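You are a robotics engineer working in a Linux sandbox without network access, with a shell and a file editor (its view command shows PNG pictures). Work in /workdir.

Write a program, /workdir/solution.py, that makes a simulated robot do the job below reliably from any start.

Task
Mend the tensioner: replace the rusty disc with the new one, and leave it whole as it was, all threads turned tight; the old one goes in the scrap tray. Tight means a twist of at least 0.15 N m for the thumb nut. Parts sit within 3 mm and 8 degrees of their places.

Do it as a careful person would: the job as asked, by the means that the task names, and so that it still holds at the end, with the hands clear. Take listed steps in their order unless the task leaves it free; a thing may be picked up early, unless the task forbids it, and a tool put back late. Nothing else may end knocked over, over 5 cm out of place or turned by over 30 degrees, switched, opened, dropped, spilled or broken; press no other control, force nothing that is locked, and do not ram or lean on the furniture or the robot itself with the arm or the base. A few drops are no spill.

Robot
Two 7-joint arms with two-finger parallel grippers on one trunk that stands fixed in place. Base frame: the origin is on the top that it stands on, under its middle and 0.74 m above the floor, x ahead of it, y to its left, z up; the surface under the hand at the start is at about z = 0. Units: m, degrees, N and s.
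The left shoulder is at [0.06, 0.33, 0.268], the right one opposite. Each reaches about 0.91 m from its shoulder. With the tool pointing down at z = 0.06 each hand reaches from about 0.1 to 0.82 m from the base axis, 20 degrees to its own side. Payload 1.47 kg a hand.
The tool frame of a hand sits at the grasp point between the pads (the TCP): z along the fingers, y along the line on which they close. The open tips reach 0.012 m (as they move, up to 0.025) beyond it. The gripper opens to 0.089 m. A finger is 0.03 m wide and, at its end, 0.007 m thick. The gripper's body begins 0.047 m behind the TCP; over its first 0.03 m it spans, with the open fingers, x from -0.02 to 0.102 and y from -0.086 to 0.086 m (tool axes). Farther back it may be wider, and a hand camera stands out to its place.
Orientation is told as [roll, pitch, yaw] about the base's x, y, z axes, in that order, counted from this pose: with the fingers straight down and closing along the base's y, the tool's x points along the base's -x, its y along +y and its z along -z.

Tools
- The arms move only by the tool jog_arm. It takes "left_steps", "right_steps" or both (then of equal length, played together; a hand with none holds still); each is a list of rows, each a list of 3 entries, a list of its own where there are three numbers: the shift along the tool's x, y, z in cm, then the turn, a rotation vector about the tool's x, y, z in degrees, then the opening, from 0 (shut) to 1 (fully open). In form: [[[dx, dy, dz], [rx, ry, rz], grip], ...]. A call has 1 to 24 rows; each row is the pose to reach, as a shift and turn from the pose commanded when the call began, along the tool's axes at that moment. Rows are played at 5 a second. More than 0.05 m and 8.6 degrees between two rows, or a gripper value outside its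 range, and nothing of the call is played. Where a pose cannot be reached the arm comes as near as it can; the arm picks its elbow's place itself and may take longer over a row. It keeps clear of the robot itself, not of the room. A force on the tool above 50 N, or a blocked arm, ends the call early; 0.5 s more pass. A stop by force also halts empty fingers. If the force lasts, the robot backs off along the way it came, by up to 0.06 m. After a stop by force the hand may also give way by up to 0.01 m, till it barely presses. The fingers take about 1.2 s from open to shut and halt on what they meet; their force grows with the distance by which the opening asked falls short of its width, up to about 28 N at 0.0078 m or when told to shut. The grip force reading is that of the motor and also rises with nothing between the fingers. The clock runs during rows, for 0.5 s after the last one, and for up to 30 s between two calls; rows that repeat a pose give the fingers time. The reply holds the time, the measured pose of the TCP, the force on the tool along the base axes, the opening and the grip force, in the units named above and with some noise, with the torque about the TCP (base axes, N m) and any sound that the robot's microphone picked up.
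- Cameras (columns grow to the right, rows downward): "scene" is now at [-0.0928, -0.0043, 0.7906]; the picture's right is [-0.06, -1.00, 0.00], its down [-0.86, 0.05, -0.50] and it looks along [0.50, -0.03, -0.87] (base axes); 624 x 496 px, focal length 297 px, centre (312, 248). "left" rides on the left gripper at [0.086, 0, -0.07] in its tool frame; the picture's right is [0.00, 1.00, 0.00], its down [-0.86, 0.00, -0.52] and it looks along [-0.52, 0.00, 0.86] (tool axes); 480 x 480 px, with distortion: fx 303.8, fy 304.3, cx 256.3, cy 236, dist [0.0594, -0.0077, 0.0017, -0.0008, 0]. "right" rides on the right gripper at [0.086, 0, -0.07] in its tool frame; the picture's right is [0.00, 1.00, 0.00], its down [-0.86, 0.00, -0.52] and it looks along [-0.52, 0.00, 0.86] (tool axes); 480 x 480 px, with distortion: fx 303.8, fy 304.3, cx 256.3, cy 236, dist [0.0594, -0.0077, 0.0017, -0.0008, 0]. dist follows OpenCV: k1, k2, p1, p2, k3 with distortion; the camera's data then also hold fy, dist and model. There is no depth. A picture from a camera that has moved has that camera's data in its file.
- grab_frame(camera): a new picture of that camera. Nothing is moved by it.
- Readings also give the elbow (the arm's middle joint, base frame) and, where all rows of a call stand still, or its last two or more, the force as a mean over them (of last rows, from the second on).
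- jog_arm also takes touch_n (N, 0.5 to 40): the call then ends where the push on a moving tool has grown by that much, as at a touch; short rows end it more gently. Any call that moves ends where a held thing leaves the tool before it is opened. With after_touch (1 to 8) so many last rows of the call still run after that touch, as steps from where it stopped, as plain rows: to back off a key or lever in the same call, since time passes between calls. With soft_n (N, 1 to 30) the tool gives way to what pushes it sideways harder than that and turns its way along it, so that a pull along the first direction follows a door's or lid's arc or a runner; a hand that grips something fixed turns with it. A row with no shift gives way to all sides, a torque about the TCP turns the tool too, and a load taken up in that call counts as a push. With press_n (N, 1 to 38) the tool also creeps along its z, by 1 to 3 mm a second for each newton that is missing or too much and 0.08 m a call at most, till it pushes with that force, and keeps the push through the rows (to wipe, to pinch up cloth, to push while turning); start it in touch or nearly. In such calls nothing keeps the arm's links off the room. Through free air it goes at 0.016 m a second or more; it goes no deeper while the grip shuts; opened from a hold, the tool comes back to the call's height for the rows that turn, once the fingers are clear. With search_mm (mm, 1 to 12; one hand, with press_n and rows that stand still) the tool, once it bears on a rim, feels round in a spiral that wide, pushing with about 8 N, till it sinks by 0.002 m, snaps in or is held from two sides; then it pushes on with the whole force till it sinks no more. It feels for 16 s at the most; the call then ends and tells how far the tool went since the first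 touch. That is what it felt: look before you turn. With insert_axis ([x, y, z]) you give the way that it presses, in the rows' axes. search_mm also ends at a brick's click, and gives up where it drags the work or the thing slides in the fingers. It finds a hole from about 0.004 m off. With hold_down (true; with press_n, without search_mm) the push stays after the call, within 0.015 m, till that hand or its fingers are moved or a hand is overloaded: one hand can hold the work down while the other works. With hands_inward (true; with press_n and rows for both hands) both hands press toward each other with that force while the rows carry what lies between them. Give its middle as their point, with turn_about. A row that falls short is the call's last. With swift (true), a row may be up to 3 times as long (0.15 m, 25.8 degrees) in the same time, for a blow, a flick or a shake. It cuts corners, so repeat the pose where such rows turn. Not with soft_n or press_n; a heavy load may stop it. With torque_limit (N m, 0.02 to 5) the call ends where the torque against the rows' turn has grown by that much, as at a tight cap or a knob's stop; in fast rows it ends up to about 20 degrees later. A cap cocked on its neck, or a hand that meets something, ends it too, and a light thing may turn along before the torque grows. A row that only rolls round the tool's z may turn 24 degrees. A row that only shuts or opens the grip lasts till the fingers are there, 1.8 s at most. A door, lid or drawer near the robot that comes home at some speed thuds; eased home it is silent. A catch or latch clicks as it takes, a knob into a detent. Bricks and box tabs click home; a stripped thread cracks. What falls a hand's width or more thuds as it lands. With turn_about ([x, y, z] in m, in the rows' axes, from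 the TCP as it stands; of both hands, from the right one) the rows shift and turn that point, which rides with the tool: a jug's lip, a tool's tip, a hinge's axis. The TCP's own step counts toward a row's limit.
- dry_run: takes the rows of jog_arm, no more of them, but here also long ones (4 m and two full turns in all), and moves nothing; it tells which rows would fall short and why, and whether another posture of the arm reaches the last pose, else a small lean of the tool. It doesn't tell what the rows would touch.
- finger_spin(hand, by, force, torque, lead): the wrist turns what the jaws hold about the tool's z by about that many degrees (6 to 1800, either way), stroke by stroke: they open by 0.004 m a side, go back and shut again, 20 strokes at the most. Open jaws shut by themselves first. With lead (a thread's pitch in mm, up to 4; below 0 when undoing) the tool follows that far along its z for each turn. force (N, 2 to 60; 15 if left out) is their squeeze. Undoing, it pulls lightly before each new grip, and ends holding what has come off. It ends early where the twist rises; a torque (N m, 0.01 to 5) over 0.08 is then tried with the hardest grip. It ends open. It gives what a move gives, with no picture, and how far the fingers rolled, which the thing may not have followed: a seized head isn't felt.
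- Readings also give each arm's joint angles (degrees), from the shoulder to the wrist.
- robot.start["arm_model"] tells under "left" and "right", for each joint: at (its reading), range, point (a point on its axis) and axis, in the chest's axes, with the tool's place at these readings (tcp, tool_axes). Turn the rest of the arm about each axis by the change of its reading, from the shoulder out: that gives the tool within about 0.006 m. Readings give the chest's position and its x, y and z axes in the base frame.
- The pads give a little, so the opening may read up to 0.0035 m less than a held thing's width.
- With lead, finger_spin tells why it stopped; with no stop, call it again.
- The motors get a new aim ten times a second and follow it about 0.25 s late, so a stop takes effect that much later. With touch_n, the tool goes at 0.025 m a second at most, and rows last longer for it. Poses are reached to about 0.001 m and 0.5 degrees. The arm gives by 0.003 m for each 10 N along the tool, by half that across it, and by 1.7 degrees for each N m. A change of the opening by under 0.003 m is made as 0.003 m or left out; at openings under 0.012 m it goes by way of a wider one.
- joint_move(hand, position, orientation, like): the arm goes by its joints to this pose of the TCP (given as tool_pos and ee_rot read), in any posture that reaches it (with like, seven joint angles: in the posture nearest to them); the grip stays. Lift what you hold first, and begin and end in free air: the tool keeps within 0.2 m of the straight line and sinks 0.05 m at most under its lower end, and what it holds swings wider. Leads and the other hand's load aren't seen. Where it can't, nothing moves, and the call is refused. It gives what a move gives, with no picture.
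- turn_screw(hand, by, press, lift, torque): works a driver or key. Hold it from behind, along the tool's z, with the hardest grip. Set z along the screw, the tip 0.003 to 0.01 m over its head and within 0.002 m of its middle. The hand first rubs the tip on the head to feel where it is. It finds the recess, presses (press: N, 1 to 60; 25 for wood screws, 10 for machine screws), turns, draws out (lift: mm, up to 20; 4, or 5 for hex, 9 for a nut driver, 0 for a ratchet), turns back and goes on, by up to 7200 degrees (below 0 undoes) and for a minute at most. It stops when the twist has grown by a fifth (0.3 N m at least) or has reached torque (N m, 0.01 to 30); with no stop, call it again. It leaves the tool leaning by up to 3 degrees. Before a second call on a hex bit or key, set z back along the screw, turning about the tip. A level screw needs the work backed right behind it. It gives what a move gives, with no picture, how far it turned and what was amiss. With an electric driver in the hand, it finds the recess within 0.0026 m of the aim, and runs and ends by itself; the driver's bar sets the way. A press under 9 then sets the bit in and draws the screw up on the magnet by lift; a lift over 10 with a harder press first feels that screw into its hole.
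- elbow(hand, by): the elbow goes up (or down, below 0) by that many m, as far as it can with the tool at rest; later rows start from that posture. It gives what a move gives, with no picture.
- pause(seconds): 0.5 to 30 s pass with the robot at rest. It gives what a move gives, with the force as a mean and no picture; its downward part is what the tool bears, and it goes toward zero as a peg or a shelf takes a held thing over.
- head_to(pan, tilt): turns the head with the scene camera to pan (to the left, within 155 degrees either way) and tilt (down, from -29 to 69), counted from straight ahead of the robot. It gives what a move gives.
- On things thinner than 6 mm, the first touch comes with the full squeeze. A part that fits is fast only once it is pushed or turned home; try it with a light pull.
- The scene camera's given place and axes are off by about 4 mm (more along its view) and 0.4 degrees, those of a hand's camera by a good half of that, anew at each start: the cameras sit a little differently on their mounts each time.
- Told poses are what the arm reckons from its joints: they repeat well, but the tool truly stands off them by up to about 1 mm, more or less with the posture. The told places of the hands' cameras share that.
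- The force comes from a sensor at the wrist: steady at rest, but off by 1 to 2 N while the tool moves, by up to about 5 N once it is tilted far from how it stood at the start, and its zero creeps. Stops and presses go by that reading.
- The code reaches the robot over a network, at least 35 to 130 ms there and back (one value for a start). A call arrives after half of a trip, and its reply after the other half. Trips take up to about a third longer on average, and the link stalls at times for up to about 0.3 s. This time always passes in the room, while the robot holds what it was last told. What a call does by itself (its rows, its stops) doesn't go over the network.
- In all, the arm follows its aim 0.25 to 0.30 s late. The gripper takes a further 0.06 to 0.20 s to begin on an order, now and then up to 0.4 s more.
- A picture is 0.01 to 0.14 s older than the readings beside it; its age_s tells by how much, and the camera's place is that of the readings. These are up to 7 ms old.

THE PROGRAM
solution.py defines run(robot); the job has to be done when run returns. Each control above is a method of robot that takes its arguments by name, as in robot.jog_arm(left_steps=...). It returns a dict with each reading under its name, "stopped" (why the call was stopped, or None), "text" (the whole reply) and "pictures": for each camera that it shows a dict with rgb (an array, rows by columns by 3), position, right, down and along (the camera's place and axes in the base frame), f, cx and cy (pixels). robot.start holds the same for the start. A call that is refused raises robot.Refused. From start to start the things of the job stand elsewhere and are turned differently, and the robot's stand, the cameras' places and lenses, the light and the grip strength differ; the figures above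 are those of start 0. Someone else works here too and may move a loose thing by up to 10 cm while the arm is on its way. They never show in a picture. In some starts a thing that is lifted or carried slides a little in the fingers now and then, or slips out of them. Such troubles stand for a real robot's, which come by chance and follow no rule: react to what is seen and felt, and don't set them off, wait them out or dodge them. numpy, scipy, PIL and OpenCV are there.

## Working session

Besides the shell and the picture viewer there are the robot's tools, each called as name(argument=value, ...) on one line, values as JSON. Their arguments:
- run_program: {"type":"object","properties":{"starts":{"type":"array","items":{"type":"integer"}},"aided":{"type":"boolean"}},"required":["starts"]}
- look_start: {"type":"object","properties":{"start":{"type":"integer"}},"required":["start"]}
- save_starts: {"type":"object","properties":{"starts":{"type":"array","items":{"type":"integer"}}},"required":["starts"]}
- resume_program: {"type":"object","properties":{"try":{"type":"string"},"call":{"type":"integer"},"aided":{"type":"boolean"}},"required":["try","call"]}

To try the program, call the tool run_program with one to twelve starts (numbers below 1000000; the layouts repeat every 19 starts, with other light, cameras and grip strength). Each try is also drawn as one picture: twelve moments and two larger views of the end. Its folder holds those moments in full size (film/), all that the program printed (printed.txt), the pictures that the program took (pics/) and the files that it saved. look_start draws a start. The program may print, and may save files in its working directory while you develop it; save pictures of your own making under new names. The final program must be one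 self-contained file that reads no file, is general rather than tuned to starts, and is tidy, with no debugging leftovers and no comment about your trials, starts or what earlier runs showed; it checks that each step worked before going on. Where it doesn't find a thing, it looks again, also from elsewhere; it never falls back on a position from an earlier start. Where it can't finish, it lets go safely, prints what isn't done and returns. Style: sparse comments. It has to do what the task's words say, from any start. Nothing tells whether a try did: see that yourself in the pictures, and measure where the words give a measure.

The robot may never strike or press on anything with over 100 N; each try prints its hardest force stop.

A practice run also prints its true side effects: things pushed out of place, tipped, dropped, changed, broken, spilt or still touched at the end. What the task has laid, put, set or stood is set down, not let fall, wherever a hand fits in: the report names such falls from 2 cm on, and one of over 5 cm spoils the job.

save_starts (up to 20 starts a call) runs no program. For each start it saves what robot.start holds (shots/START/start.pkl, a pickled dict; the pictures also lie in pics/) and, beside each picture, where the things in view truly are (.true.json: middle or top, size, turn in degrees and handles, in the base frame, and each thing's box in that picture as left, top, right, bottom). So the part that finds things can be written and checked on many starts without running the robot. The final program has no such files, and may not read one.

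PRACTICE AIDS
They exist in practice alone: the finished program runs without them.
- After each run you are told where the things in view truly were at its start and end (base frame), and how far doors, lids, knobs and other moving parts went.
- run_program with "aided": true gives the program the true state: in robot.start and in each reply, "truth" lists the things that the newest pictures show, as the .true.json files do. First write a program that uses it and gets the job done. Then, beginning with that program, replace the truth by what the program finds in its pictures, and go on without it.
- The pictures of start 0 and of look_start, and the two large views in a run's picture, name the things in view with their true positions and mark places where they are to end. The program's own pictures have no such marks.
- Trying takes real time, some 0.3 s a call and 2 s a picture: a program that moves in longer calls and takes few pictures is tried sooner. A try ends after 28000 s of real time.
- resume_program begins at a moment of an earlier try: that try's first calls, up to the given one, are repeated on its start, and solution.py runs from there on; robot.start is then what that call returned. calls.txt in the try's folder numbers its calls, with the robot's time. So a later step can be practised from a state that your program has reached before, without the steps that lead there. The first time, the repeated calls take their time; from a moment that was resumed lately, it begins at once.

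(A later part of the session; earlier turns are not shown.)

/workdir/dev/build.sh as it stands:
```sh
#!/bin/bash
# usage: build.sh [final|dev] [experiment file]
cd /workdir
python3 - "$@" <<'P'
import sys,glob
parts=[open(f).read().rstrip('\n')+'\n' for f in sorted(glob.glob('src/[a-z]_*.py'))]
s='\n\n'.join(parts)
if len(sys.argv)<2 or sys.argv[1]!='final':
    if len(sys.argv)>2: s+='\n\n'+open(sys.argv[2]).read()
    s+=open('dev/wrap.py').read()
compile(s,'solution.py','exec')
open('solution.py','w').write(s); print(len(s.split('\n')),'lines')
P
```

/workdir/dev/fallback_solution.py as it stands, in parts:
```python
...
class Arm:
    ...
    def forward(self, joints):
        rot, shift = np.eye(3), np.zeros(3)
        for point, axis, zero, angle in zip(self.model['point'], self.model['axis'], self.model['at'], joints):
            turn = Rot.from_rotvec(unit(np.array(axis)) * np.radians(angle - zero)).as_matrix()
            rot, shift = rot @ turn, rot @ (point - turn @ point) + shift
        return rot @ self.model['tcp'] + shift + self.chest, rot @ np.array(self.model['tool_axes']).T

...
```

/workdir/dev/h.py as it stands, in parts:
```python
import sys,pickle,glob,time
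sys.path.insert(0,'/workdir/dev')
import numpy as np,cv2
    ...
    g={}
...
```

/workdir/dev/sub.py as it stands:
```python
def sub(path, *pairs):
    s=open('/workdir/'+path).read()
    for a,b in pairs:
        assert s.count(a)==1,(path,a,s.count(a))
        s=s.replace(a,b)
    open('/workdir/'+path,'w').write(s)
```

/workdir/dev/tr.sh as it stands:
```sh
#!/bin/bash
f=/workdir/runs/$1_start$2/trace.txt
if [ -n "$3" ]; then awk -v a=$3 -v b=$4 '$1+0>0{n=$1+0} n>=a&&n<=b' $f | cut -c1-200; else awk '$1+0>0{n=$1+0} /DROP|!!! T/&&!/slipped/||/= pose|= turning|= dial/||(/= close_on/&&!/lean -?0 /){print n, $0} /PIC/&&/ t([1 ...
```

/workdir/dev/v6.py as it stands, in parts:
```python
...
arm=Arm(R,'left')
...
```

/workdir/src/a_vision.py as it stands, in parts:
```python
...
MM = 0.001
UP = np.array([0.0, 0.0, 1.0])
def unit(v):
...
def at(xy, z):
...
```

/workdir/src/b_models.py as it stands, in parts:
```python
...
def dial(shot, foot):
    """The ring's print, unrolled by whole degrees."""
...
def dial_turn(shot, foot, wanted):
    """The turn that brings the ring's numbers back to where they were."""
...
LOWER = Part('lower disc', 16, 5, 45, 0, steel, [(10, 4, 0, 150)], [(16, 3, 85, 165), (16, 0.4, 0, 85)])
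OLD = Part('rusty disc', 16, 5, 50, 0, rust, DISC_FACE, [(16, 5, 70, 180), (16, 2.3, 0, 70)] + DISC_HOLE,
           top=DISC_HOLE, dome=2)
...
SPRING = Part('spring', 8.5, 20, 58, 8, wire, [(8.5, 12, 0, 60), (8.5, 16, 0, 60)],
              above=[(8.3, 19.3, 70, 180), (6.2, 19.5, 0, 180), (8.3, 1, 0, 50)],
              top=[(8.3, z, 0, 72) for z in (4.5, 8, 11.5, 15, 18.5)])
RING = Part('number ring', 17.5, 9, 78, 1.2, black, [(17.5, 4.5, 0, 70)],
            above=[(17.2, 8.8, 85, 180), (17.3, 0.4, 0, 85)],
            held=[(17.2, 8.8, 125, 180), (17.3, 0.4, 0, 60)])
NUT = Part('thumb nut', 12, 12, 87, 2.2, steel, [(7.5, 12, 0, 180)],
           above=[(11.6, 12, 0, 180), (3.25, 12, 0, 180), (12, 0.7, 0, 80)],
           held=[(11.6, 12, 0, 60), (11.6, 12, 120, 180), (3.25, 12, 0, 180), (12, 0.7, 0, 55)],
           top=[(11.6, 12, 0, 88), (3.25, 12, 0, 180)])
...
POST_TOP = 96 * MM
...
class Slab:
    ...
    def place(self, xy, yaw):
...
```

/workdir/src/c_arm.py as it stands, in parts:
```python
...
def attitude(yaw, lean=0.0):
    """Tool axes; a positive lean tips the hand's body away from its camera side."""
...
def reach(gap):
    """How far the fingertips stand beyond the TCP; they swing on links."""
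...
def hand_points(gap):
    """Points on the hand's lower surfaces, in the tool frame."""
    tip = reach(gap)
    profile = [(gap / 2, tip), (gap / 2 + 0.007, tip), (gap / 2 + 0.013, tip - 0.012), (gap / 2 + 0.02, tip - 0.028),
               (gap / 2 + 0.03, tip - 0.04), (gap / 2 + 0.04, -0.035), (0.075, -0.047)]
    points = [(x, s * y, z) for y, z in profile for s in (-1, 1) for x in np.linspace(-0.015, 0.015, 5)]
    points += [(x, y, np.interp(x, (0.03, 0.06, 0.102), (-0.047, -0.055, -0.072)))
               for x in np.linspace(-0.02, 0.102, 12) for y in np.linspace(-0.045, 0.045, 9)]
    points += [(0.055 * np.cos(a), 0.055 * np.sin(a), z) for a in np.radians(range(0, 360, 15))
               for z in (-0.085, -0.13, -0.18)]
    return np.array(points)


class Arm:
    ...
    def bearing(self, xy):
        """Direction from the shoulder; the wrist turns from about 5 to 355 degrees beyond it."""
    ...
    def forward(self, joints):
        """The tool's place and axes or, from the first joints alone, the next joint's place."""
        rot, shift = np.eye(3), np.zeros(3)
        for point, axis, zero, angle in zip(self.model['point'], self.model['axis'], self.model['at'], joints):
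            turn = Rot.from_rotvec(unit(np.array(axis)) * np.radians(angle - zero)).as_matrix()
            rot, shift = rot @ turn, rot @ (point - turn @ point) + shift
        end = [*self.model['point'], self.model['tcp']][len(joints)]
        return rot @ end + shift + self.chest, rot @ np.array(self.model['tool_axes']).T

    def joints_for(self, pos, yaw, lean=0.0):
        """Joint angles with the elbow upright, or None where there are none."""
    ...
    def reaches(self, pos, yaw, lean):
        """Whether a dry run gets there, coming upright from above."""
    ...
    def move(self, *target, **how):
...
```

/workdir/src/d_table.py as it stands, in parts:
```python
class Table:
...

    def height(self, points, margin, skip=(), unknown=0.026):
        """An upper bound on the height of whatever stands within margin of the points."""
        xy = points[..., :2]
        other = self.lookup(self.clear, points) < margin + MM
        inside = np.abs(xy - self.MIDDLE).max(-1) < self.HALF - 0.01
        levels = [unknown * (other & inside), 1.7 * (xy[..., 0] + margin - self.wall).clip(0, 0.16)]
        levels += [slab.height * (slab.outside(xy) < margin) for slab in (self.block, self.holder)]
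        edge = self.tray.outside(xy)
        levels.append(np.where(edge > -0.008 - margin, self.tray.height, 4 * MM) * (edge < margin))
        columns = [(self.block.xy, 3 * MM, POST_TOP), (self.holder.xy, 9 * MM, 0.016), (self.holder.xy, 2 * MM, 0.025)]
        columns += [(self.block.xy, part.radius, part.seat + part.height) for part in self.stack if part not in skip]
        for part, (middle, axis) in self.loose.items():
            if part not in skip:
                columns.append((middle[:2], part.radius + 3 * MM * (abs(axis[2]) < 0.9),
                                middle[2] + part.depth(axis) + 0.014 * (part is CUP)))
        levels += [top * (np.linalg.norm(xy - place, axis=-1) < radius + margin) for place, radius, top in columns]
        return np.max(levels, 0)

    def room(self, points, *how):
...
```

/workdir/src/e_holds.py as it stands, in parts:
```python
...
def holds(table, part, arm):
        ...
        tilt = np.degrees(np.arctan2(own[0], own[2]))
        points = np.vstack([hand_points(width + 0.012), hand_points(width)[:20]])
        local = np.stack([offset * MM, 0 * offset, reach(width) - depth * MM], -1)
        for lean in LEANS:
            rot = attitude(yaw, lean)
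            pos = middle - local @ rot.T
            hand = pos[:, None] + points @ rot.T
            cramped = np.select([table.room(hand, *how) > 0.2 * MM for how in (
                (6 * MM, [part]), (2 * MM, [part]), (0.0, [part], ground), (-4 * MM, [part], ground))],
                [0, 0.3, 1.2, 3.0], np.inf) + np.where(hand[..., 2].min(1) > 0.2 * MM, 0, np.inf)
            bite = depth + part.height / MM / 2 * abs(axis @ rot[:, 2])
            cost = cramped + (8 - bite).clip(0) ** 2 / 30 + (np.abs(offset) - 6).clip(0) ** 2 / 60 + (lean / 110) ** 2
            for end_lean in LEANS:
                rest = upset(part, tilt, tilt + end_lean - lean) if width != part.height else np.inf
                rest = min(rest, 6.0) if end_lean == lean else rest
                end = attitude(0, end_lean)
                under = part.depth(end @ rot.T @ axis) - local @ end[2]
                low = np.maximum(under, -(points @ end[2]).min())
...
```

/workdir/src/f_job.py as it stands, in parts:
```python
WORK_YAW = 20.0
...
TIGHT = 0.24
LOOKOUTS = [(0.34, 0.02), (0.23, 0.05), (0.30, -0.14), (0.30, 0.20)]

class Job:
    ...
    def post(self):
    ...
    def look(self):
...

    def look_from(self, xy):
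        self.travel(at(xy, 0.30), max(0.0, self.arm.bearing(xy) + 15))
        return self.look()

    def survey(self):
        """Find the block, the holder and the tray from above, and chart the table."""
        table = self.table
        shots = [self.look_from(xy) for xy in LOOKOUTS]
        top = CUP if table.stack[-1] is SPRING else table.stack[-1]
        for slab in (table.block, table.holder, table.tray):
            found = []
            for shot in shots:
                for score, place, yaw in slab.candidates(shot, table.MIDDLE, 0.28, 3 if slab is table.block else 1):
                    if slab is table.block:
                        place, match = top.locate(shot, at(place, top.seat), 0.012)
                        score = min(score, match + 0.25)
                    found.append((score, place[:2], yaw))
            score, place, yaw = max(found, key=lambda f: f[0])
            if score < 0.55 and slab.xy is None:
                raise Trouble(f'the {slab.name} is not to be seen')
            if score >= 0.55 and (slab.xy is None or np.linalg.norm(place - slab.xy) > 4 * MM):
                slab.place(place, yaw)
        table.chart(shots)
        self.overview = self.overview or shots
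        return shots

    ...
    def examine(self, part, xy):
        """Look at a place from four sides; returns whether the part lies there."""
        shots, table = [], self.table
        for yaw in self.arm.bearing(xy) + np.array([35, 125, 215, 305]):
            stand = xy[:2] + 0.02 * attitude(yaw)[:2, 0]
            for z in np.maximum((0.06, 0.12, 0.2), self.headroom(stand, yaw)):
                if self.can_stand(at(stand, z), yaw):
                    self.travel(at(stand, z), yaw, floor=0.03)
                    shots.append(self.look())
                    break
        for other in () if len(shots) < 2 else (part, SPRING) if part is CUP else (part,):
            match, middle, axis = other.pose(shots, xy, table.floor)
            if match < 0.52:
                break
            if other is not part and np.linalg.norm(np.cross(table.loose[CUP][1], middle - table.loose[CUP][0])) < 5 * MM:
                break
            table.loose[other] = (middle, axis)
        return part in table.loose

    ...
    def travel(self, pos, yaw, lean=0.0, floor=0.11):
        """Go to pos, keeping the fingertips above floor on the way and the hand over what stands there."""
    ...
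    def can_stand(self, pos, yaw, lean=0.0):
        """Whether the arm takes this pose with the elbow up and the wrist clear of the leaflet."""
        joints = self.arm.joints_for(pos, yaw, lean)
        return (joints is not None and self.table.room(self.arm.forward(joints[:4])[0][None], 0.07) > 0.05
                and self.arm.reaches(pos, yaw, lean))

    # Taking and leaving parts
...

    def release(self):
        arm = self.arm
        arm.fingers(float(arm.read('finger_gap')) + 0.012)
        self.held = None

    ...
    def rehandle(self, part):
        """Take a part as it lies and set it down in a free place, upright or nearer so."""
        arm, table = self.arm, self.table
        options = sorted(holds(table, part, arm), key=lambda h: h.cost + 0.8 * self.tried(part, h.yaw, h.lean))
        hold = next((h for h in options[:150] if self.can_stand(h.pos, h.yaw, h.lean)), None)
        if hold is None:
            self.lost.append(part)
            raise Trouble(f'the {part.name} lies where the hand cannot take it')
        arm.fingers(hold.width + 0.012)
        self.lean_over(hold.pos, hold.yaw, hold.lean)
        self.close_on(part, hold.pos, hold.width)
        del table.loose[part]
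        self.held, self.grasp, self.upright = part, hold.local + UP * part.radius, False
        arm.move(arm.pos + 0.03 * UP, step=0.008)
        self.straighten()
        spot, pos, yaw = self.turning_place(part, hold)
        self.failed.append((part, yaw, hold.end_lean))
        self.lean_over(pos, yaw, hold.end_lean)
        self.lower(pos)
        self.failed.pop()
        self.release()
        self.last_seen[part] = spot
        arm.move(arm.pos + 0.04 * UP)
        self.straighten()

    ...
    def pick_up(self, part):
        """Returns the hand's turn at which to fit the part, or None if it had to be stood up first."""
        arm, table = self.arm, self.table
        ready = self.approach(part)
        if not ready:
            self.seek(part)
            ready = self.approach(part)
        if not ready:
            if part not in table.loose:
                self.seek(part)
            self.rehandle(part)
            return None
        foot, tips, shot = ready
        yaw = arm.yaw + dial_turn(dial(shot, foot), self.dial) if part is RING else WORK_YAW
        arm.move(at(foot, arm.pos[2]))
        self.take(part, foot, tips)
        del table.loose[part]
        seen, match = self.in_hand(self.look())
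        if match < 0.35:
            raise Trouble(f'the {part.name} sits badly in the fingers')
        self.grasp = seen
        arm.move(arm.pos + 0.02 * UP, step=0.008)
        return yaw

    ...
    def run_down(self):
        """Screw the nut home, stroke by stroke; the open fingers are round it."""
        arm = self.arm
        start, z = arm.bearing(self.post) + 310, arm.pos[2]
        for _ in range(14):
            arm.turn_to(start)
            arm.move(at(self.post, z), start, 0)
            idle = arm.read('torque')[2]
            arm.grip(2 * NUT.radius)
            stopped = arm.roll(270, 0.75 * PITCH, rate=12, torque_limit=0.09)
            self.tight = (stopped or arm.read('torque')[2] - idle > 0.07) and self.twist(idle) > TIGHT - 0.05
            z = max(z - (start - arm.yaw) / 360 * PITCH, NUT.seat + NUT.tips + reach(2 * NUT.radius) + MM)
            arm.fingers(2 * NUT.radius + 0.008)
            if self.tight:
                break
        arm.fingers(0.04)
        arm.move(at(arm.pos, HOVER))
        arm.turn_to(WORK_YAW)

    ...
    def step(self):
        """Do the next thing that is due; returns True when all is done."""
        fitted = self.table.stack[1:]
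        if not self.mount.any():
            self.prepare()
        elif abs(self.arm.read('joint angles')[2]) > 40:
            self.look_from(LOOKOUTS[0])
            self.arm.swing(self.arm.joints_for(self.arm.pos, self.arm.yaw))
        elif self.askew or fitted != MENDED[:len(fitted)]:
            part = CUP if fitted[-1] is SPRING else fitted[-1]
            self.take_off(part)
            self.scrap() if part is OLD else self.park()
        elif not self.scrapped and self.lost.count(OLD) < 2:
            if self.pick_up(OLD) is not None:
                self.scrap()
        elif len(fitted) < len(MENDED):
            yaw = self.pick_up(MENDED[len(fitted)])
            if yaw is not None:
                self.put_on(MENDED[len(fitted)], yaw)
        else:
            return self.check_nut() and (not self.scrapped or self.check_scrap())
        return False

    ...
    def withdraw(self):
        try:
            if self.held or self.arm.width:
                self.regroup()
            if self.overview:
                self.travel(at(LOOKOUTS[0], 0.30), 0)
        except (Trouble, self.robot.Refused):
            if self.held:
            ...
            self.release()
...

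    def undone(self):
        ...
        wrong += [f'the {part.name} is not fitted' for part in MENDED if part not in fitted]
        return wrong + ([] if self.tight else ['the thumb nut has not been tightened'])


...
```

```bash
cd /workdir && cat > /tmp/e1.py <<'E'
import sys; sys.path.insert(0,'/workdir/dev')
from sub import sub
sub('src/f_job.py',
("LOOKOUTS = [(0.34, 0.02), (0.23, 0.05), (0.30, -0.14), (0.30, 0.20)]",
 "LOOKOUTS = [(0.34, 0.02, 0), (0.23, 0.05, 0), (0.30, -0.14, 0), (0.26, -0.12, 170), (0.26, 0.14, 180), (0.30, 0.20, 0)]"),
("""    def look_from(self, xy):
        self.travel(at(xy, 0.30), max(0.0, self.arm.bearing(xy) + 15))
        return self.look()
""","""    def stand_high(self, lookout):
        self.travel(at(lookout, 0.30), max(lookout[2], self.arm.bearing(lookout) + 15))

    def look_from(self, lookout):
        self.stand_high(lookout)
        return self.look()
"""),
("shots = [self.look_from(xy) for xy in LOOKOUTS]","shots = [self.look_from(lookout) for lookout in LOOKOUTS]"),
("""            if match < 0.52:
                break""","""            if match < (0.52 if other is SPRING else 0.44):
                break"""),
("""        joints = self.arm.joints_for(pos, yaw, lean)
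        return (joints is not None and self.table.room(self.arm.forward(joints[:4])[0][None], 0.07) > 0.05
                and self.arm.reaches(pos, yaw, lean))
""","""        wrist = pos - 0.25 * attitude(yaw, lean)[:, 2]
        return (wrist[2] - self.table.leaflet(wrist, 0.1) > 0.03 and self.arm.joints_for(pos, yaw, lean) is not None
                and self.arm.reaches(pos, yaw, lean))
"""),
("""        yaw = arm.yaw + dial_turn(dial(shot, foot), self.dial) if part is RING else WORK_YAW
""","""        yaw = arm.yaw + dial_turn(shot, foot, self.dial) if part is RING and self.dial is not None else WORK_YAW
"""),
("start, z = arm.bearing(self.post) + 310, arm.pos[2]\n","start, z = arm.bearing(self.post) + 310, arm.pos[2] + 1.5 * MM\n"),
("NUT.seat + NUT.tips + reach(2 * NUT.radius) + MM)\n            arm.fingers","NUT.seat + NUT.tips + reach(2 * NUT.radius) + 2.5 * MM)\n            arm.fingers"),
("""            self.look_from(LOOKOUTS[0])
            self.arm.swing""","""            self.stand_high(LOOKOUTS[0])
            self.arm.swing"""),
("self.travel(at(LOOKOUTS[0], 0.30), 0)","self.stand_high(LOOKOUTS[0])"),
)
sub('src/d_table.py',
("""    def height(self, points, margin, skip=(), unknown=0.026):""","""    def leaflet(self, points, margin):
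        return 1.7 * (points[..., 0] + margin - self.wall).clip(0, 0.16)

    def height(self, points, margin, skip=(), unknown=0.026):"""),
("1.7 * (xy[..., 0] + margin - self.wall).clip(0, 0.16)]","self.leaflet(xy, margin)]"),
("columns = [(self.block.xy, 3 * MM, POST_TOP), (self.holder.xy, 9 * MM, 0.016), (self.holder.xy, 2 * MM, 0.025)]",
 "columns = [(self.block.xy, 7 * MM, POST_TOP), (self.holder.xy, 9 * MM, 0.016), (self.holder.xy, 2 * MM, 0.025)]"),
)
sub('src/c_arm.py',
('''        """The tool's place and axes or, from the first joints alone, the next joint's place."""
''','''        """The tool's place and axes at these joint angles."""
'''),
("""        end = [*self.model['point'], self.model['tcp']][len(joints)]
        return rot @ end + shift""","""        return rot @ self.model['tcp'] + shift"""),
("""    profile = [(gap / 2, tip), (gap / 2 + 0.007, tip), (gap / 2 + 0.013, tip - 0.012), (gap / 2 + 0.02, tip - 0.028),
               (gap / 2 + 0.03, tip - 0.04), (gap / 2 + 0.04, -0.035), (0.075, -0.047)]
""","""    profile = [(0, 0), (7, 0), (0, 8), (0, 16), (10, 6), (13, 12), (16, 20), (20, 28), (30, 40)]
    profile = [(gap / 2 + y * MM, tip - z * MM) for y, z in profile] + [(gap / 2 + 0.04, -0.035), (0.075, -0.047)]
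"""),
)
sub('src/e_holds.py',
("""                (6 * MM, [part]), (2 * MM, [part]), (0.0, [part], ground), (-4 * MM, [part], ground))],
                [0, 0.3, 1.2, 3.0], np.inf)""","""                (6 * MM, [part]), (3 * MM, [part]), (0.0, [part], ground), (-4 * MM, [part], ground))],
                [0, 0.3, 5, 10], np.inf)"""),
)
E
python3 /tmp/e1.py && grep -n "bearing(lookout)" src/f_job.py && cat dev/v6.py && cat dev/x_drop.py
```

```text
32:        self.travel(at(lookout, 0.30), max(lookout[2], self.arm.bearing(lookout) + 15))
from h import *
g=load_src('a_vision','b_models','c_arm','d_table','e_holds'); globals().update(g)
P={'new disc':NEW,'rusty disc':OLD,'spring cup':CUP,'tension spring':SPRING,'number ring':RING,'thumb nut':NUT}
D=pickle.load(open(f'/workdir/runs/014_start45/drop.pkl','rb'))
tb=Table()
for s,(xy,yaw) in zip((tb.block,tb.holder,tb.tray),D['table']['slabs']): s.xy,s.yaw=xy,yaw
tb.clear,tb.free,tb.wall=(D['table'][k] for k in ('clear','free','wall'))
class R: start=pickle.load(open(glob.glob('/workdir/shots/*/start.pkl')[0],'rb'))
arm=Arm(R,'left')
spot=tb.spots(0.06,arm.shoulder)[0]; print(spot,tb.block.xy,tb.wall)
for part,t in ((NUT,90),(NUT,0),(RING,90),(RING,180),(CUP,90),(CUP,180),(CUP,132),(SPRING,90),(NEW,180),(NEW,22),(NEW,158)):
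    ax=pointing(t,70); tb.loose={part:(at(spot,part.depth(ax)),ax)}; t0=time.time()
    H=holds(tb,part,arm)
    h=H[0]; print(part.name,t,'c%.2f yaw%d lean%d->%d w%d'%(h.cost,h.yaw,h.lean,h.end_lean,h.width*1000),'dx %.1f d %.1f low %.1f'%(h.local[0]*1000,(reach(h.width)-h.local[2])*1000,h.low*1000),'%.1fs'%(time.time()-t0),arm.joints_for(h.pos,h.yaw,h.lean))
for sh in [Shot(p,D['mount'],D['white']) for p in D['close']['tension spring']]:
    c=np.array(D['truth']['tension spring']['centre']); f,m=SPRING.locate(sh,at(c,0)+(0.004,0.003,0),0.015); print((f-c)[:2]*1000,m)
def experiment(robot):
    job = Job(robot); arm, table = job.arm, job.table
    rng = np.random.default_rng(int(abs(robot.start['left_tool_pos'][0]) * 1e4))
    job.prepare()
    data = dict(before=[job.look_from(xy).pic for xy in LOOKOUTS], mount=job.mount, white=job.white)
    for part in (NUT, RING, CUP, OLD, NEW):
        job.pick_up(part) if part is NEW else job.take_off(part)
        a = rng.uniform(0, 6.28); r = rng.uniform(0.04, 0.12)
        xy = job.post + r * np.array([np.cos(a), np.sin(a)]); xy[0] = np.clip(xy[0], 0.21, table.wall - 0.1)
        if np.linalg.norm(xy - job.post) < 0.035: xy[1] = job.post[1] - 0.06
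        yaw = arm.bearing(xy) + rng.uniform(75, 120)
        job.travel(at(xy, 0.13), yaw)
        arm.move(at(xy, 0.13), yaw, -rng.uniform(25, 55))
        arm.fingers(0.06); job.held = None
        arm.move(at(xy, 0.16), yaw, 0)
    arm.fingers(OPEN)
    data['after'] = [job.look_from(xy).pic for xy in LOOKOUTS]
    job.look_from(LOOKOUTS[0]); truth = dict(robot.T); data['truth'] = truth; data['close'] = {}
    for name, x in truth.items():
        if any(k in name for k in ('nut', 'ring', 'cup', 'disc')) and 'holder' not in name:
            c = np.array(x['centre'])
            if 0.12 < c[0] < table.wall and abs(c[1]) < 0.35 and c[2] > 0:
                try: data['close'][name] = [s.pic for s in job.circle(c[:2] + rng.normal(0, 0.004, 2))]
                except Trouble: pass
    data['truth'] = dict(robot.T)
    _print([(n[-6:], x['tilt']) for n, x in robot.T.items() if n in data['close']])
    data['table'] = dict(slabs=[(s.xy, s.yaw) for s in (table.block, table.holder, table.tray)], clear=table.clear, free=table.free, wall=table.wall)
    _pickle.dump(data, open('drop.pkl', 'wb'))
```

```bash
cd /workdir && cat > /tmp/e2.py <<'E'
import sys; sys.path.insert(0,'/workdir/dev')
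from sub import sub
sub('src/f_job.py',
("""    def release(self):
""","""    def lift(self, middle):
        \"\"\"Raise the part just taken at middle, first out from under the discs on the post.\"\"\"
        arm, away = self.arm, at(middle[:2] - self.post, 0)
        overlap = LOWER.radius + self.held.radius + 3 * MM - np.linalg.norm(away)
        if overlap > 0:
            arm.move(arm.pos + 2 * MM * UP)
            arm.move(arm.pos + overlap * unit(away), step=4 * MM)
        arm.move(arm.pos + 0.02 * UP, step=0.008)

    def release(self):
"""),
("""        del table.loose[part]
        self.held, self.grasp, self.upright = part, hold.local + UP * part.radius, False
        arm.move(arm.pos + 0.03 * UP, step=0.008)
""","""        self.held, self.grasp, self.upright = part, hold.local + UP * part.radius, False
        self.lift(table.loose.pop(part)[0])
"""),
("""        self.grasp = seen
        arm.move(arm.pos + 0.02 * UP, step=0.008)
""","""        self.grasp = seen
        self.lift(foot)
"""),
("""        return wrong + ([] if self.tight else ['the thumb nut has not been tightened'])
""","""        wrong += ['the rusty disc is still on the post'] * (OLD in fitted)
        wrong += [f'the {part.name} is not down in its place' for part in fitted[-1:] if self.askew]
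        return wrong + ([] if self.tight else ['the thumb nut has not been tightened'])
"""),
)
E
python3 /tmp/e2.py && (cd dev && python3 v6.py 2>&1 | cut -c1-150 | head -14) && sed -i 's/^_P_DROP.*/_P_DROP, _P_TILT, _ONLY, _MAX = 0.6, 0.5, None, 2/' dev/x_slip.py && bash dev/build.sh dev
```

```text
[0.21 0.08 0.  ] [0.31 0.13] 0.46600000000000047
thumb nut 90 c0.55 yaw250 lean55->-22 w24 dx -4.0 d 2.5 low 28.7 1.5s [ 79.56  28.99   0.   123.69 -24.98  79.32 166.31]
thumb nut 0 c0.00 yaw0 lean0->0 w24 dx 0.0 d 4.0 low 26.9 6.8s [  58.48   -6.51    0.    165.33    0.02   21.18 -121.54]
number ring 90 c0.50 yaw70 lean33->-33 w35 dx 4.0 d 6.0 low 28.8 1.5s [  44.74   -8.41   -0.    168.44   81.7    30.   -141.65]
number ring 180 c2.49 yaw0 lean-22->66 w35 dx 8.0 d 1.5 low 23.6 6.8s [ 62.37  -7.6    0.   166.83 -63.35  21.8  -57.83]
spring cup 90 c0.67 yaw70 lean44->-11 w25 dx -4.0 d 6.0 low 28.6 1.5s [  34.06   -3.13   -0.    167.34   87.17   42.43 -156.98]
spring cup 180 c2.74 yaw0 lean-22->66 w25 dx 8.0 d 1.5 low 23.8 6.4s [ 62.46  -7.78   0.   166.89 -63.06  21.88 -58.06]
spring cup 132 c1.15 yaw250 lean-11->66 w25 dx -4.0 d 6.0 low 24.2 0.7s [ 57.95  -9.72  -0.   169.57  33.45  15.86  96.03]
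spring 90 c0.52 yaw250 lean66->-22 w17 dx -8.0 d 1.5 low 29.1 1.4s [ 81.8   38.62   0.   114.55 -25.57  90.03 167.69]
new disc 180 c3.78 yaw0 lean-44->66 w32 dx 13.0 d 0.5 low 23.7 6.2s [ 83.83  -0.82   0.   164.49 -79.29  44.66 -23.43]
new disc 22 c0.17 yaw70 lean11->0 w32 dx -4.0 d 6.0 low 24.5 0.7s [ 59.69  -8.    -0.   168.66  34.97  14.86 -83.84]
new disc 158 c1.58 yaw250 lean-22->66 w32 dx 4.0 d 4.0 low 23.7 0.7s [ 56.44  -8.5   -0.   168.04  69.05  18.83  60.55]
[-0.87  0.45] 0.6800857997903977
[-0.91  0.81] 0.791301345864135
1498 lines
```

run_program(starts=[7,8,9,10,11,12], aided=true)

```text
start 7: the program ran to its end; ended at 437 s after 239 calls; force stops 0; side effects: none; picture: runs/019_start7/film.png
truly, at the start (base frame, m): tensioner block middle [0.313, 0.128, 0.048], turned -56.0 degrees; new disc middle [0.387, -0.003, 0.019], turned -112.0 degrees; spring cup middle [0.313, 0.128, 0.059], turned -56.0 degrees; number ring middle [0.313, 0.128, 0.082], turned -56.0 degrees; thumb nut middle [0.313, 0.128, 0.093], turned -56.0 degrees; rusty disc middle [0.313, 0.128, 0.053], turned -56.0 degrees; scrap tray top [0.248, -0.033, 0.004], turned -90.0 degrees; short frame clamp middle [0.388, 0.412, 0.007], turned -102.0 degrees; tensioner leaflet middle [0.569, 0.118, 0.133], turned -90.0 degrees; parts board middle [0.308, 0.257, 0.013], turned 0.0 degrees; spare disc holder middle [0.387, -0.003, 0.013], turned -112.0 degrees; long frame clamp middle [0.248, 0.412, 0.007], turned -2.0 degrees; patchwork strip middle [0.403, 0.587, 0.027], turned -90.0 degrees; scrap tray middle [0.248, -0.033, 0.009], turned -90.0 degrees; border frame middle [0.263, 0.587, 0.018], turned -90.0 degrees
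truly, at the end (base frame, m): tensioner block middle [0.31, 0.129, 0.048], turned -61.0 degrees; new disc middle [0.31, 0.129, 0.052], turned -119.0 degrees; spring cup middle [0.31, 0.129, 0.059], turned -59.0 degrees; tension spring middle [0.31, 0.129, 0.068], turned -59.0 degrees; number ring middle [0.31, 0.129, 0.082], turned -60.0 degrees; thumb nut middle [0.31, 0.129, 0.093], turned -165.0 degrees; rusty disc middle [0.247, -0.034, 0.007], turned -55.0 degrees; scrap tray top [0.248, -0.033, 0.004], turned -90.0 degrees; spare disc holder middle [0.387, -0.003, 0.013], turned -112.0 degrees; scrap tray middle [0.248, -0.033, 0.009], turned -90.0 degrees; tensioner leaflet middle [0.569, 0.118, 0.133], turned -90.0 degrees; parts board middle [0.308, 0.257, 0.013], turned 0.0 degrees
END 436.9 True tight True scrapped True

start 8: the program ran to its end; ended at 425 s after 229 calls; force stops 0; side effects: none; picture: runs/019_start8/film.png
truly, at the start (base frame, m): tensioner block middle [0.315, 0.077, 0.048], turned -125.0 degrees; new disc middle [0.332, -0.051, 0.019], turned -74.0 degrees; spring cup middle [0.315, 0.077, 0.059], turned -125.0 degrees; number ring middle [0.315, 0.077, 0.082], turned -125.0 degrees; thumb nut middle [0.315, 0.077, 0.093], turned -125.0 degrees; rusty disc middle [0.315, 0.077, 0.053], turned -125.0 degrees; scrap tray top [0.198, -0.083, 0.004], turned -90.0 degrees; tensioner leaflet middle [0.519, 0.043, 0.133], turned -88.0 degrees; spare disc holder middle [0.332, -0.051, 0.013], turned -74.0 degrees; short frame clamp middle [0.338, 0.362, 0.007], turned -102.0 degrees; parts board middle [0.258, 0.207, 0.013], turned 0.0 degrees; scrap tray middle [0.198, -0.083, 0.009], turned -90.0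 degrees; long frame clamp middle [0.198, 0.362, 0.007], turned -2.0 degrees; patchwork strip middle [0.353, 0.537, 0.027], turned -90.0 degrees; border frame middle [0.213, 0.537, 0.018], turned -90.0 degrees
truly, at the end (base frame, m): tensioner block middle [0.315, 0.077, 0.048], turned -125.0 degrees; number ring middle [0.314, 0.077, 0.082], turned -126.0 degrees; thumb nut middle [0.315, 0.077, 0.093], turned -122.0 degrees; rusty disc middle [0.198, -0.084, 0.007], turned -134.0 degrees; scrap tray top [0.198, -0.083, 0.004], turned -90.0 degrees; tensioner leaflet middle [0.519, 0.043, 0.133], turned -88.0 degrees; spare disc holder middle [0.332, -0.051, 0.013], turned -74.0 degrees; scrap tray middle [0.198, -0.083, 0.009], turned -90.0 degrees; parts board middle [0.258, 0.207, 0.013], turned 0.0 degrees; short frame clamp middle [0.338, 0.362, 0.007], turned -102.0 degrees
END 425.2 True tight True scrapped True

start 9: the program ran to its end; ended at 432 s after 230 calls; force stops 0; side effects: none; picture: runs/019_start9/film.png
truly, at the start (base frame, m): tensioner block middle [0.335, 0.034, 0.048], turned -127.0 degrees; new disc middle [0.419, -0.115, 0.019], turned -113.0 degrees; spring cup middle [0.335, 0.034, 0.059], turned -127.0 degrees; number ring middle [0.335, 0.034, 0.082], turned -127.0 degrees; thumb nut middle [0.335, 0.034, 0.093], turned -127.0 degrees; rusty disc middle [0.335, 0.034, 0.053], turned -127.0 degrees; scrap tray top [0.298, -0.133, 0.004], turned -90.0 degrees; parts board middle [0.358, 0.157, 0.013], turned 0.0 degrees; short frame clamp middle [0.438, 0.312, 0.007], turned -102.0 degrees; scrap tray middle [0.298, -0.133, 0.009], turned -90.0 degrees; tensioner leaflet middle [0.592, 0.0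, 0.133], turned -91.0 degrees; spare disc holder middle [0.419, -0.115, 0.013], turned -113.0 degrees; long frame clamp middle [0.298, 0.312, 0.007], turned -2.0 degrees; patchwork strip middle [0.453, 0.487, 0.027], turned -90.0 degrees; border frame middle [0.313, 0.487, 0.018], turned -90.0 degrees
truly, at the end (base frame, m): tensioner block middle [0.334, 0.035, 0.048], turned -130.0 degrees; new disc middle [0.335, 0.035, 0.052], turned -116.0 degrees; spring cup middle [0.335, 0.035, 0.059], turned -129.0 degrees; tension spring middle [0.335, 0.035, 0.068], turned -129.0 degrees; number ring middle [0.334, 0.034, 0.082], turned -132.0 degrees; thumb nut middle [0.334, 0.035, 0.093], turned -127.0 degrees; rusty disc middle [0.299, -0.133, 0.007], turned -138.0 degrees; scrap tray top [0.298, -0.133, 0.004], turned -90.0 degrees; parts board middle [0.358, 0.157, 0.013], turned 0.0 degrees; tensioner leaflet middle [0.592, 0.0, 0.133], turned -91.0 degrees; spare disc holder middle [0.419, -0.115, 0.013], turned -113.0 degrees; scrap tray middle [0.298, -0.133, 0.009], turned -90.0 degrees; long frame clamp middle [0.298, 0.312, 0.007], turned -2.0 degrees; short frame clamp middle [0.438, 0.312, 0.007], turned -102.0 degrees
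END 431.6 True tight True scrapped True

start 10: the program ran to its end; ended at 430 s after 236 calls; force stops 0; side effects: none; picture: runs/019_start10/film.png
truly, at the start (base frame, m): tensioner block middle [0.298, 0.053, 0.048], turned -64.0 degrees; new disc middle [0.369, -0.137, 0.019], turned -61.0 degrees; spring cup middle [0.298, 0.053, 0.059], turned -64.0 degrees; tension spring middle [0.298, 0.053, 0.068], turned -64.0 degrees; number ring middle [0.298, 0.053, 0.082], turned -64.0 degrees; thumb nut middle [0.298, 0.053, 0.093], turned -64.0 degrees; rusty disc middle [0.298, 0.053, 0.053], turned -64.0 degrees; scrap tray top [0.248, -0.083, 0.004], turned -90.0 degrees; spare disc holder middle [0.369, -0.137, 0.013], turned -61.0 degrees; tensioner leaflet middle [0.532, 0.076, 0.133], turned -90.0 degrees; parts board middle [0.308, 0.207, 0.013], turned 0.0 degrees; short frame clamp middle [0.388, 0.362, 0.007], turned -102.0 degrees; scrap tray middle [0.248, -0.083, 0.009], turned -90.0 degrees; long frame clamp middle [0.248, 0.362, 0.007], turned -2.0 degrees; patchwork strip middle [0.403, 0.537, 0.027], turned -90.0 degrees; border frame middle [0.263, 0.537, 0.018], turned -90.0 degrees
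truly, at the end (base frame, m): tensioner block middle [0.298, 0.053, 0.048], turned -64.0 degrees; new disc middle [0.299, 0.053, 0.052], turned -90.0 degrees; spring cup middle [0.298, 0.052, 0.059], turned -64.0 degrees; tension spring middle [0.298, 0.052, 0.068], turned -64.0 degrees; number ring middle [0.299, 0.052, 0.082], turned -64.0 degrees; thumb nut middle [0.298, 0.053, 0.093], turned 155.0 degrees; rusty disc middle [0.248, -0.082, 0.007], turned -64.0 degrees; scrap tray top [0.248, -0.083, 0.004], turned -90.0 degrees; tensioner leaflet middle [0.532, 0.076, 0.133], turned -90.0 degrees; scrap tray middle [0.248, -0.083, 0.009], turned -90.0 degrees; spare disc holder middle [0.369, -0.137, 0.013], turned -61.0 degrees; parts board middle [0.308, 0.207, 0.013], turned 0.0 degrees
END 429.6 True tight True scrapped True

start 11: the program ran to its end; ended at 428 s after 237 calls; force stops 0; side effects: none; picture: runs/019_start11/film.png
truly, at the start (base frame, m): tensioner block middle [0.264, 0.07, 0.048], turned -59.0 degrees; new disc middle [0.325, -0.084, 0.019], turned -100.0 degrees; spring cup middle [0.264, 0.07, 0.059], turned -59.0 degrees; number ring middle [0.264, 0.07, 0.082], turned -59.0 degrees; thumb nut middle [0.264, 0.07, 0.093], turned -59.0 degrees; rusty disc middle [0.264, 0.07, 0.053], turned -59.0 degrees; scrap tray top [0.198, -0.083, 0.004], turned -90.0 degrees; tensioner leaflet middle [0.513, 0.095, 0.133], turned -88.0 degrees; spare disc holder middle [0.325, -0.084, 0.013], turned -100.0 degrees; parts board middle [0.258, 0.207, 0.013], turned 0.0 degrees; short frame clamp middle [0.338, 0.362, 0.007], turned -102.0 degrees; scrap tray middle [0.198, -0.083, 0.009], turned -90.0 degrees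; long frame clamp middle [0.198, 0.362, 0.007], turned -2.0 degrees; patchwork strip middle [0.353, 0.537, 0.027], turned -90.0 degrees
truly, at the end (base frame, m): tensioner block middle [0.265, 0.07, 0.048], turned -59.0 degrees; new disc middle [0.265, 0.07, 0.052], turned -100.0 degrees; spring cup middle [0.264, 0.069, 0.059], turned -57.0 degrees; tension spring middle [0.264, 0.069, 0.068], turned -57.0 degrees; number ring middle [0.264, 0.069, 0.082], turned -59.0 degrees; thumb nut middle [0.265, 0.07, 0.093], turned -174.0 degrees; rusty disc middle [0.196, -0.082, 0.007], turned -64.0 degrees; scrap tray top [0.198, -0.083, 0.004], turned -90.0 degrees; tensioner leaflet middle [0.513, 0.095, 0.133], turned -88.0 degrees; spare disc holder middle [0.325, -0.084, 0.013], turned -100.0 degrees; scrap tray middle [0.198, -0.083, 0.009], turned -90.0 degrees; parts board middle [0.258, 0.207, 0.013], turned 0.0 degrees; short frame clamp middle [0.338, 0.362, 0.007], turned -102.0 degrees
END 428.2 True tight True scrapped True

start 12: the program ran to its end; ended at 535 s after 285 calls; force stops 0; side effects: none; picture: runs/019_start12/film.png
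truly, at the start (base frame, m): tensioner block middle [0.302, 0.101, 0.048], turned -95.0 degrees; new disc middle [0.303, -0.096, 0.019], turned -115.0 degrees; spring cup middle [0.302, 0.101, 0.059], turned -95.0 degrees; number ring middle [0.302, 0.101, 0.082], turned -95.0 degrees; thumb nut middle [0.302, 0.101, 0.093], turned -95.0 degrees; rusty disc middle [0.302, 0.101, 0.053], turned -95.0 degrees; scrap tray top [0.198, -0.033, 0.004], turned -90.0 degrees; short frame clamp middle [0.338, 0.412, 0.007], turned -102.0 degrees; tensioner leaflet middle [0.493, 0.022, 0.133], turned -89.0 degrees; parts board middle [0.258, 0.257, 0.013], turned 0.0 degrees; long frame clamp middle [0.198, 0.412, 0.007], turned -2.0 degrees; patchwork strip middle [0.353, 0.587, 0.027], turned -90.0 degrees; spare disc holder middle [0.303, -0.096, 0.013], turned -115.0 degrees; scrap tray middle [0.198, -0.033, 0.009], turned -90.0 degrees; border frame middle [0.213, 0.587, 0.018], turned -90.0 degrees
truly, at the end (base frame, m): tensioner block middle [0.302, 0.101, 0.048], turned -95.0 degrees; number ring middle [0.302, 0.1, 0.082], turned -92.0 degrees; thumb nut middle [0.302, 0.101, 0.093], turned 147.0 degrees; rusty disc middle [0.198, -0.032, 0.007], turned -104.0 degrees; scrap tray top [0.198, -0.033, 0.004], turned -90.0 degrees; tensioner leaflet middle [0.493, 0.022, 0.133], turned -89.0 degrees; spare disc holder middle [0.303, -0.096, 0.013], turned -115.0 degrees; scrap tray middle [0.198, -0.033, 0.009], turned -90.0 degrees; parts board middle [0.258, 0.257, 0.013], turned 0.0 degrees
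END 535.3 True tight True scrapped True
```

```bash
cd /workdir && grep -n "tensioner block" runs/019_start7/trace.txt | cut -c1-220 | head; grep -n "tensioner block" runs/019_start9/trace.txt | cut -c1-200| head -4; echo; bash dev/tr.sh 019 12; python3 dev/moved.py 019
```

```text
312:234 PIC over_post<on_post tensioner block [310 129  48] y-61 t0; new disc [310 129  52] y-119 t0; spring cup [310 129  59] y-59 t0; number ring [310 129  82] y-60 t0; thumb nut [310 129  93] y-165 t0

171 pose (number ring) (-0.1874, [290.4 16.4 23.2], [ 858.3 -362. -363.6])
198 pose (number ring) (0.5158, [263.4 25.3 4.2], [0. 0. 1.])
202 dial_turn () 358
019_start12 158 number ring [-48.  31.   0.] ['look', 'approach', 'pick_up']
```

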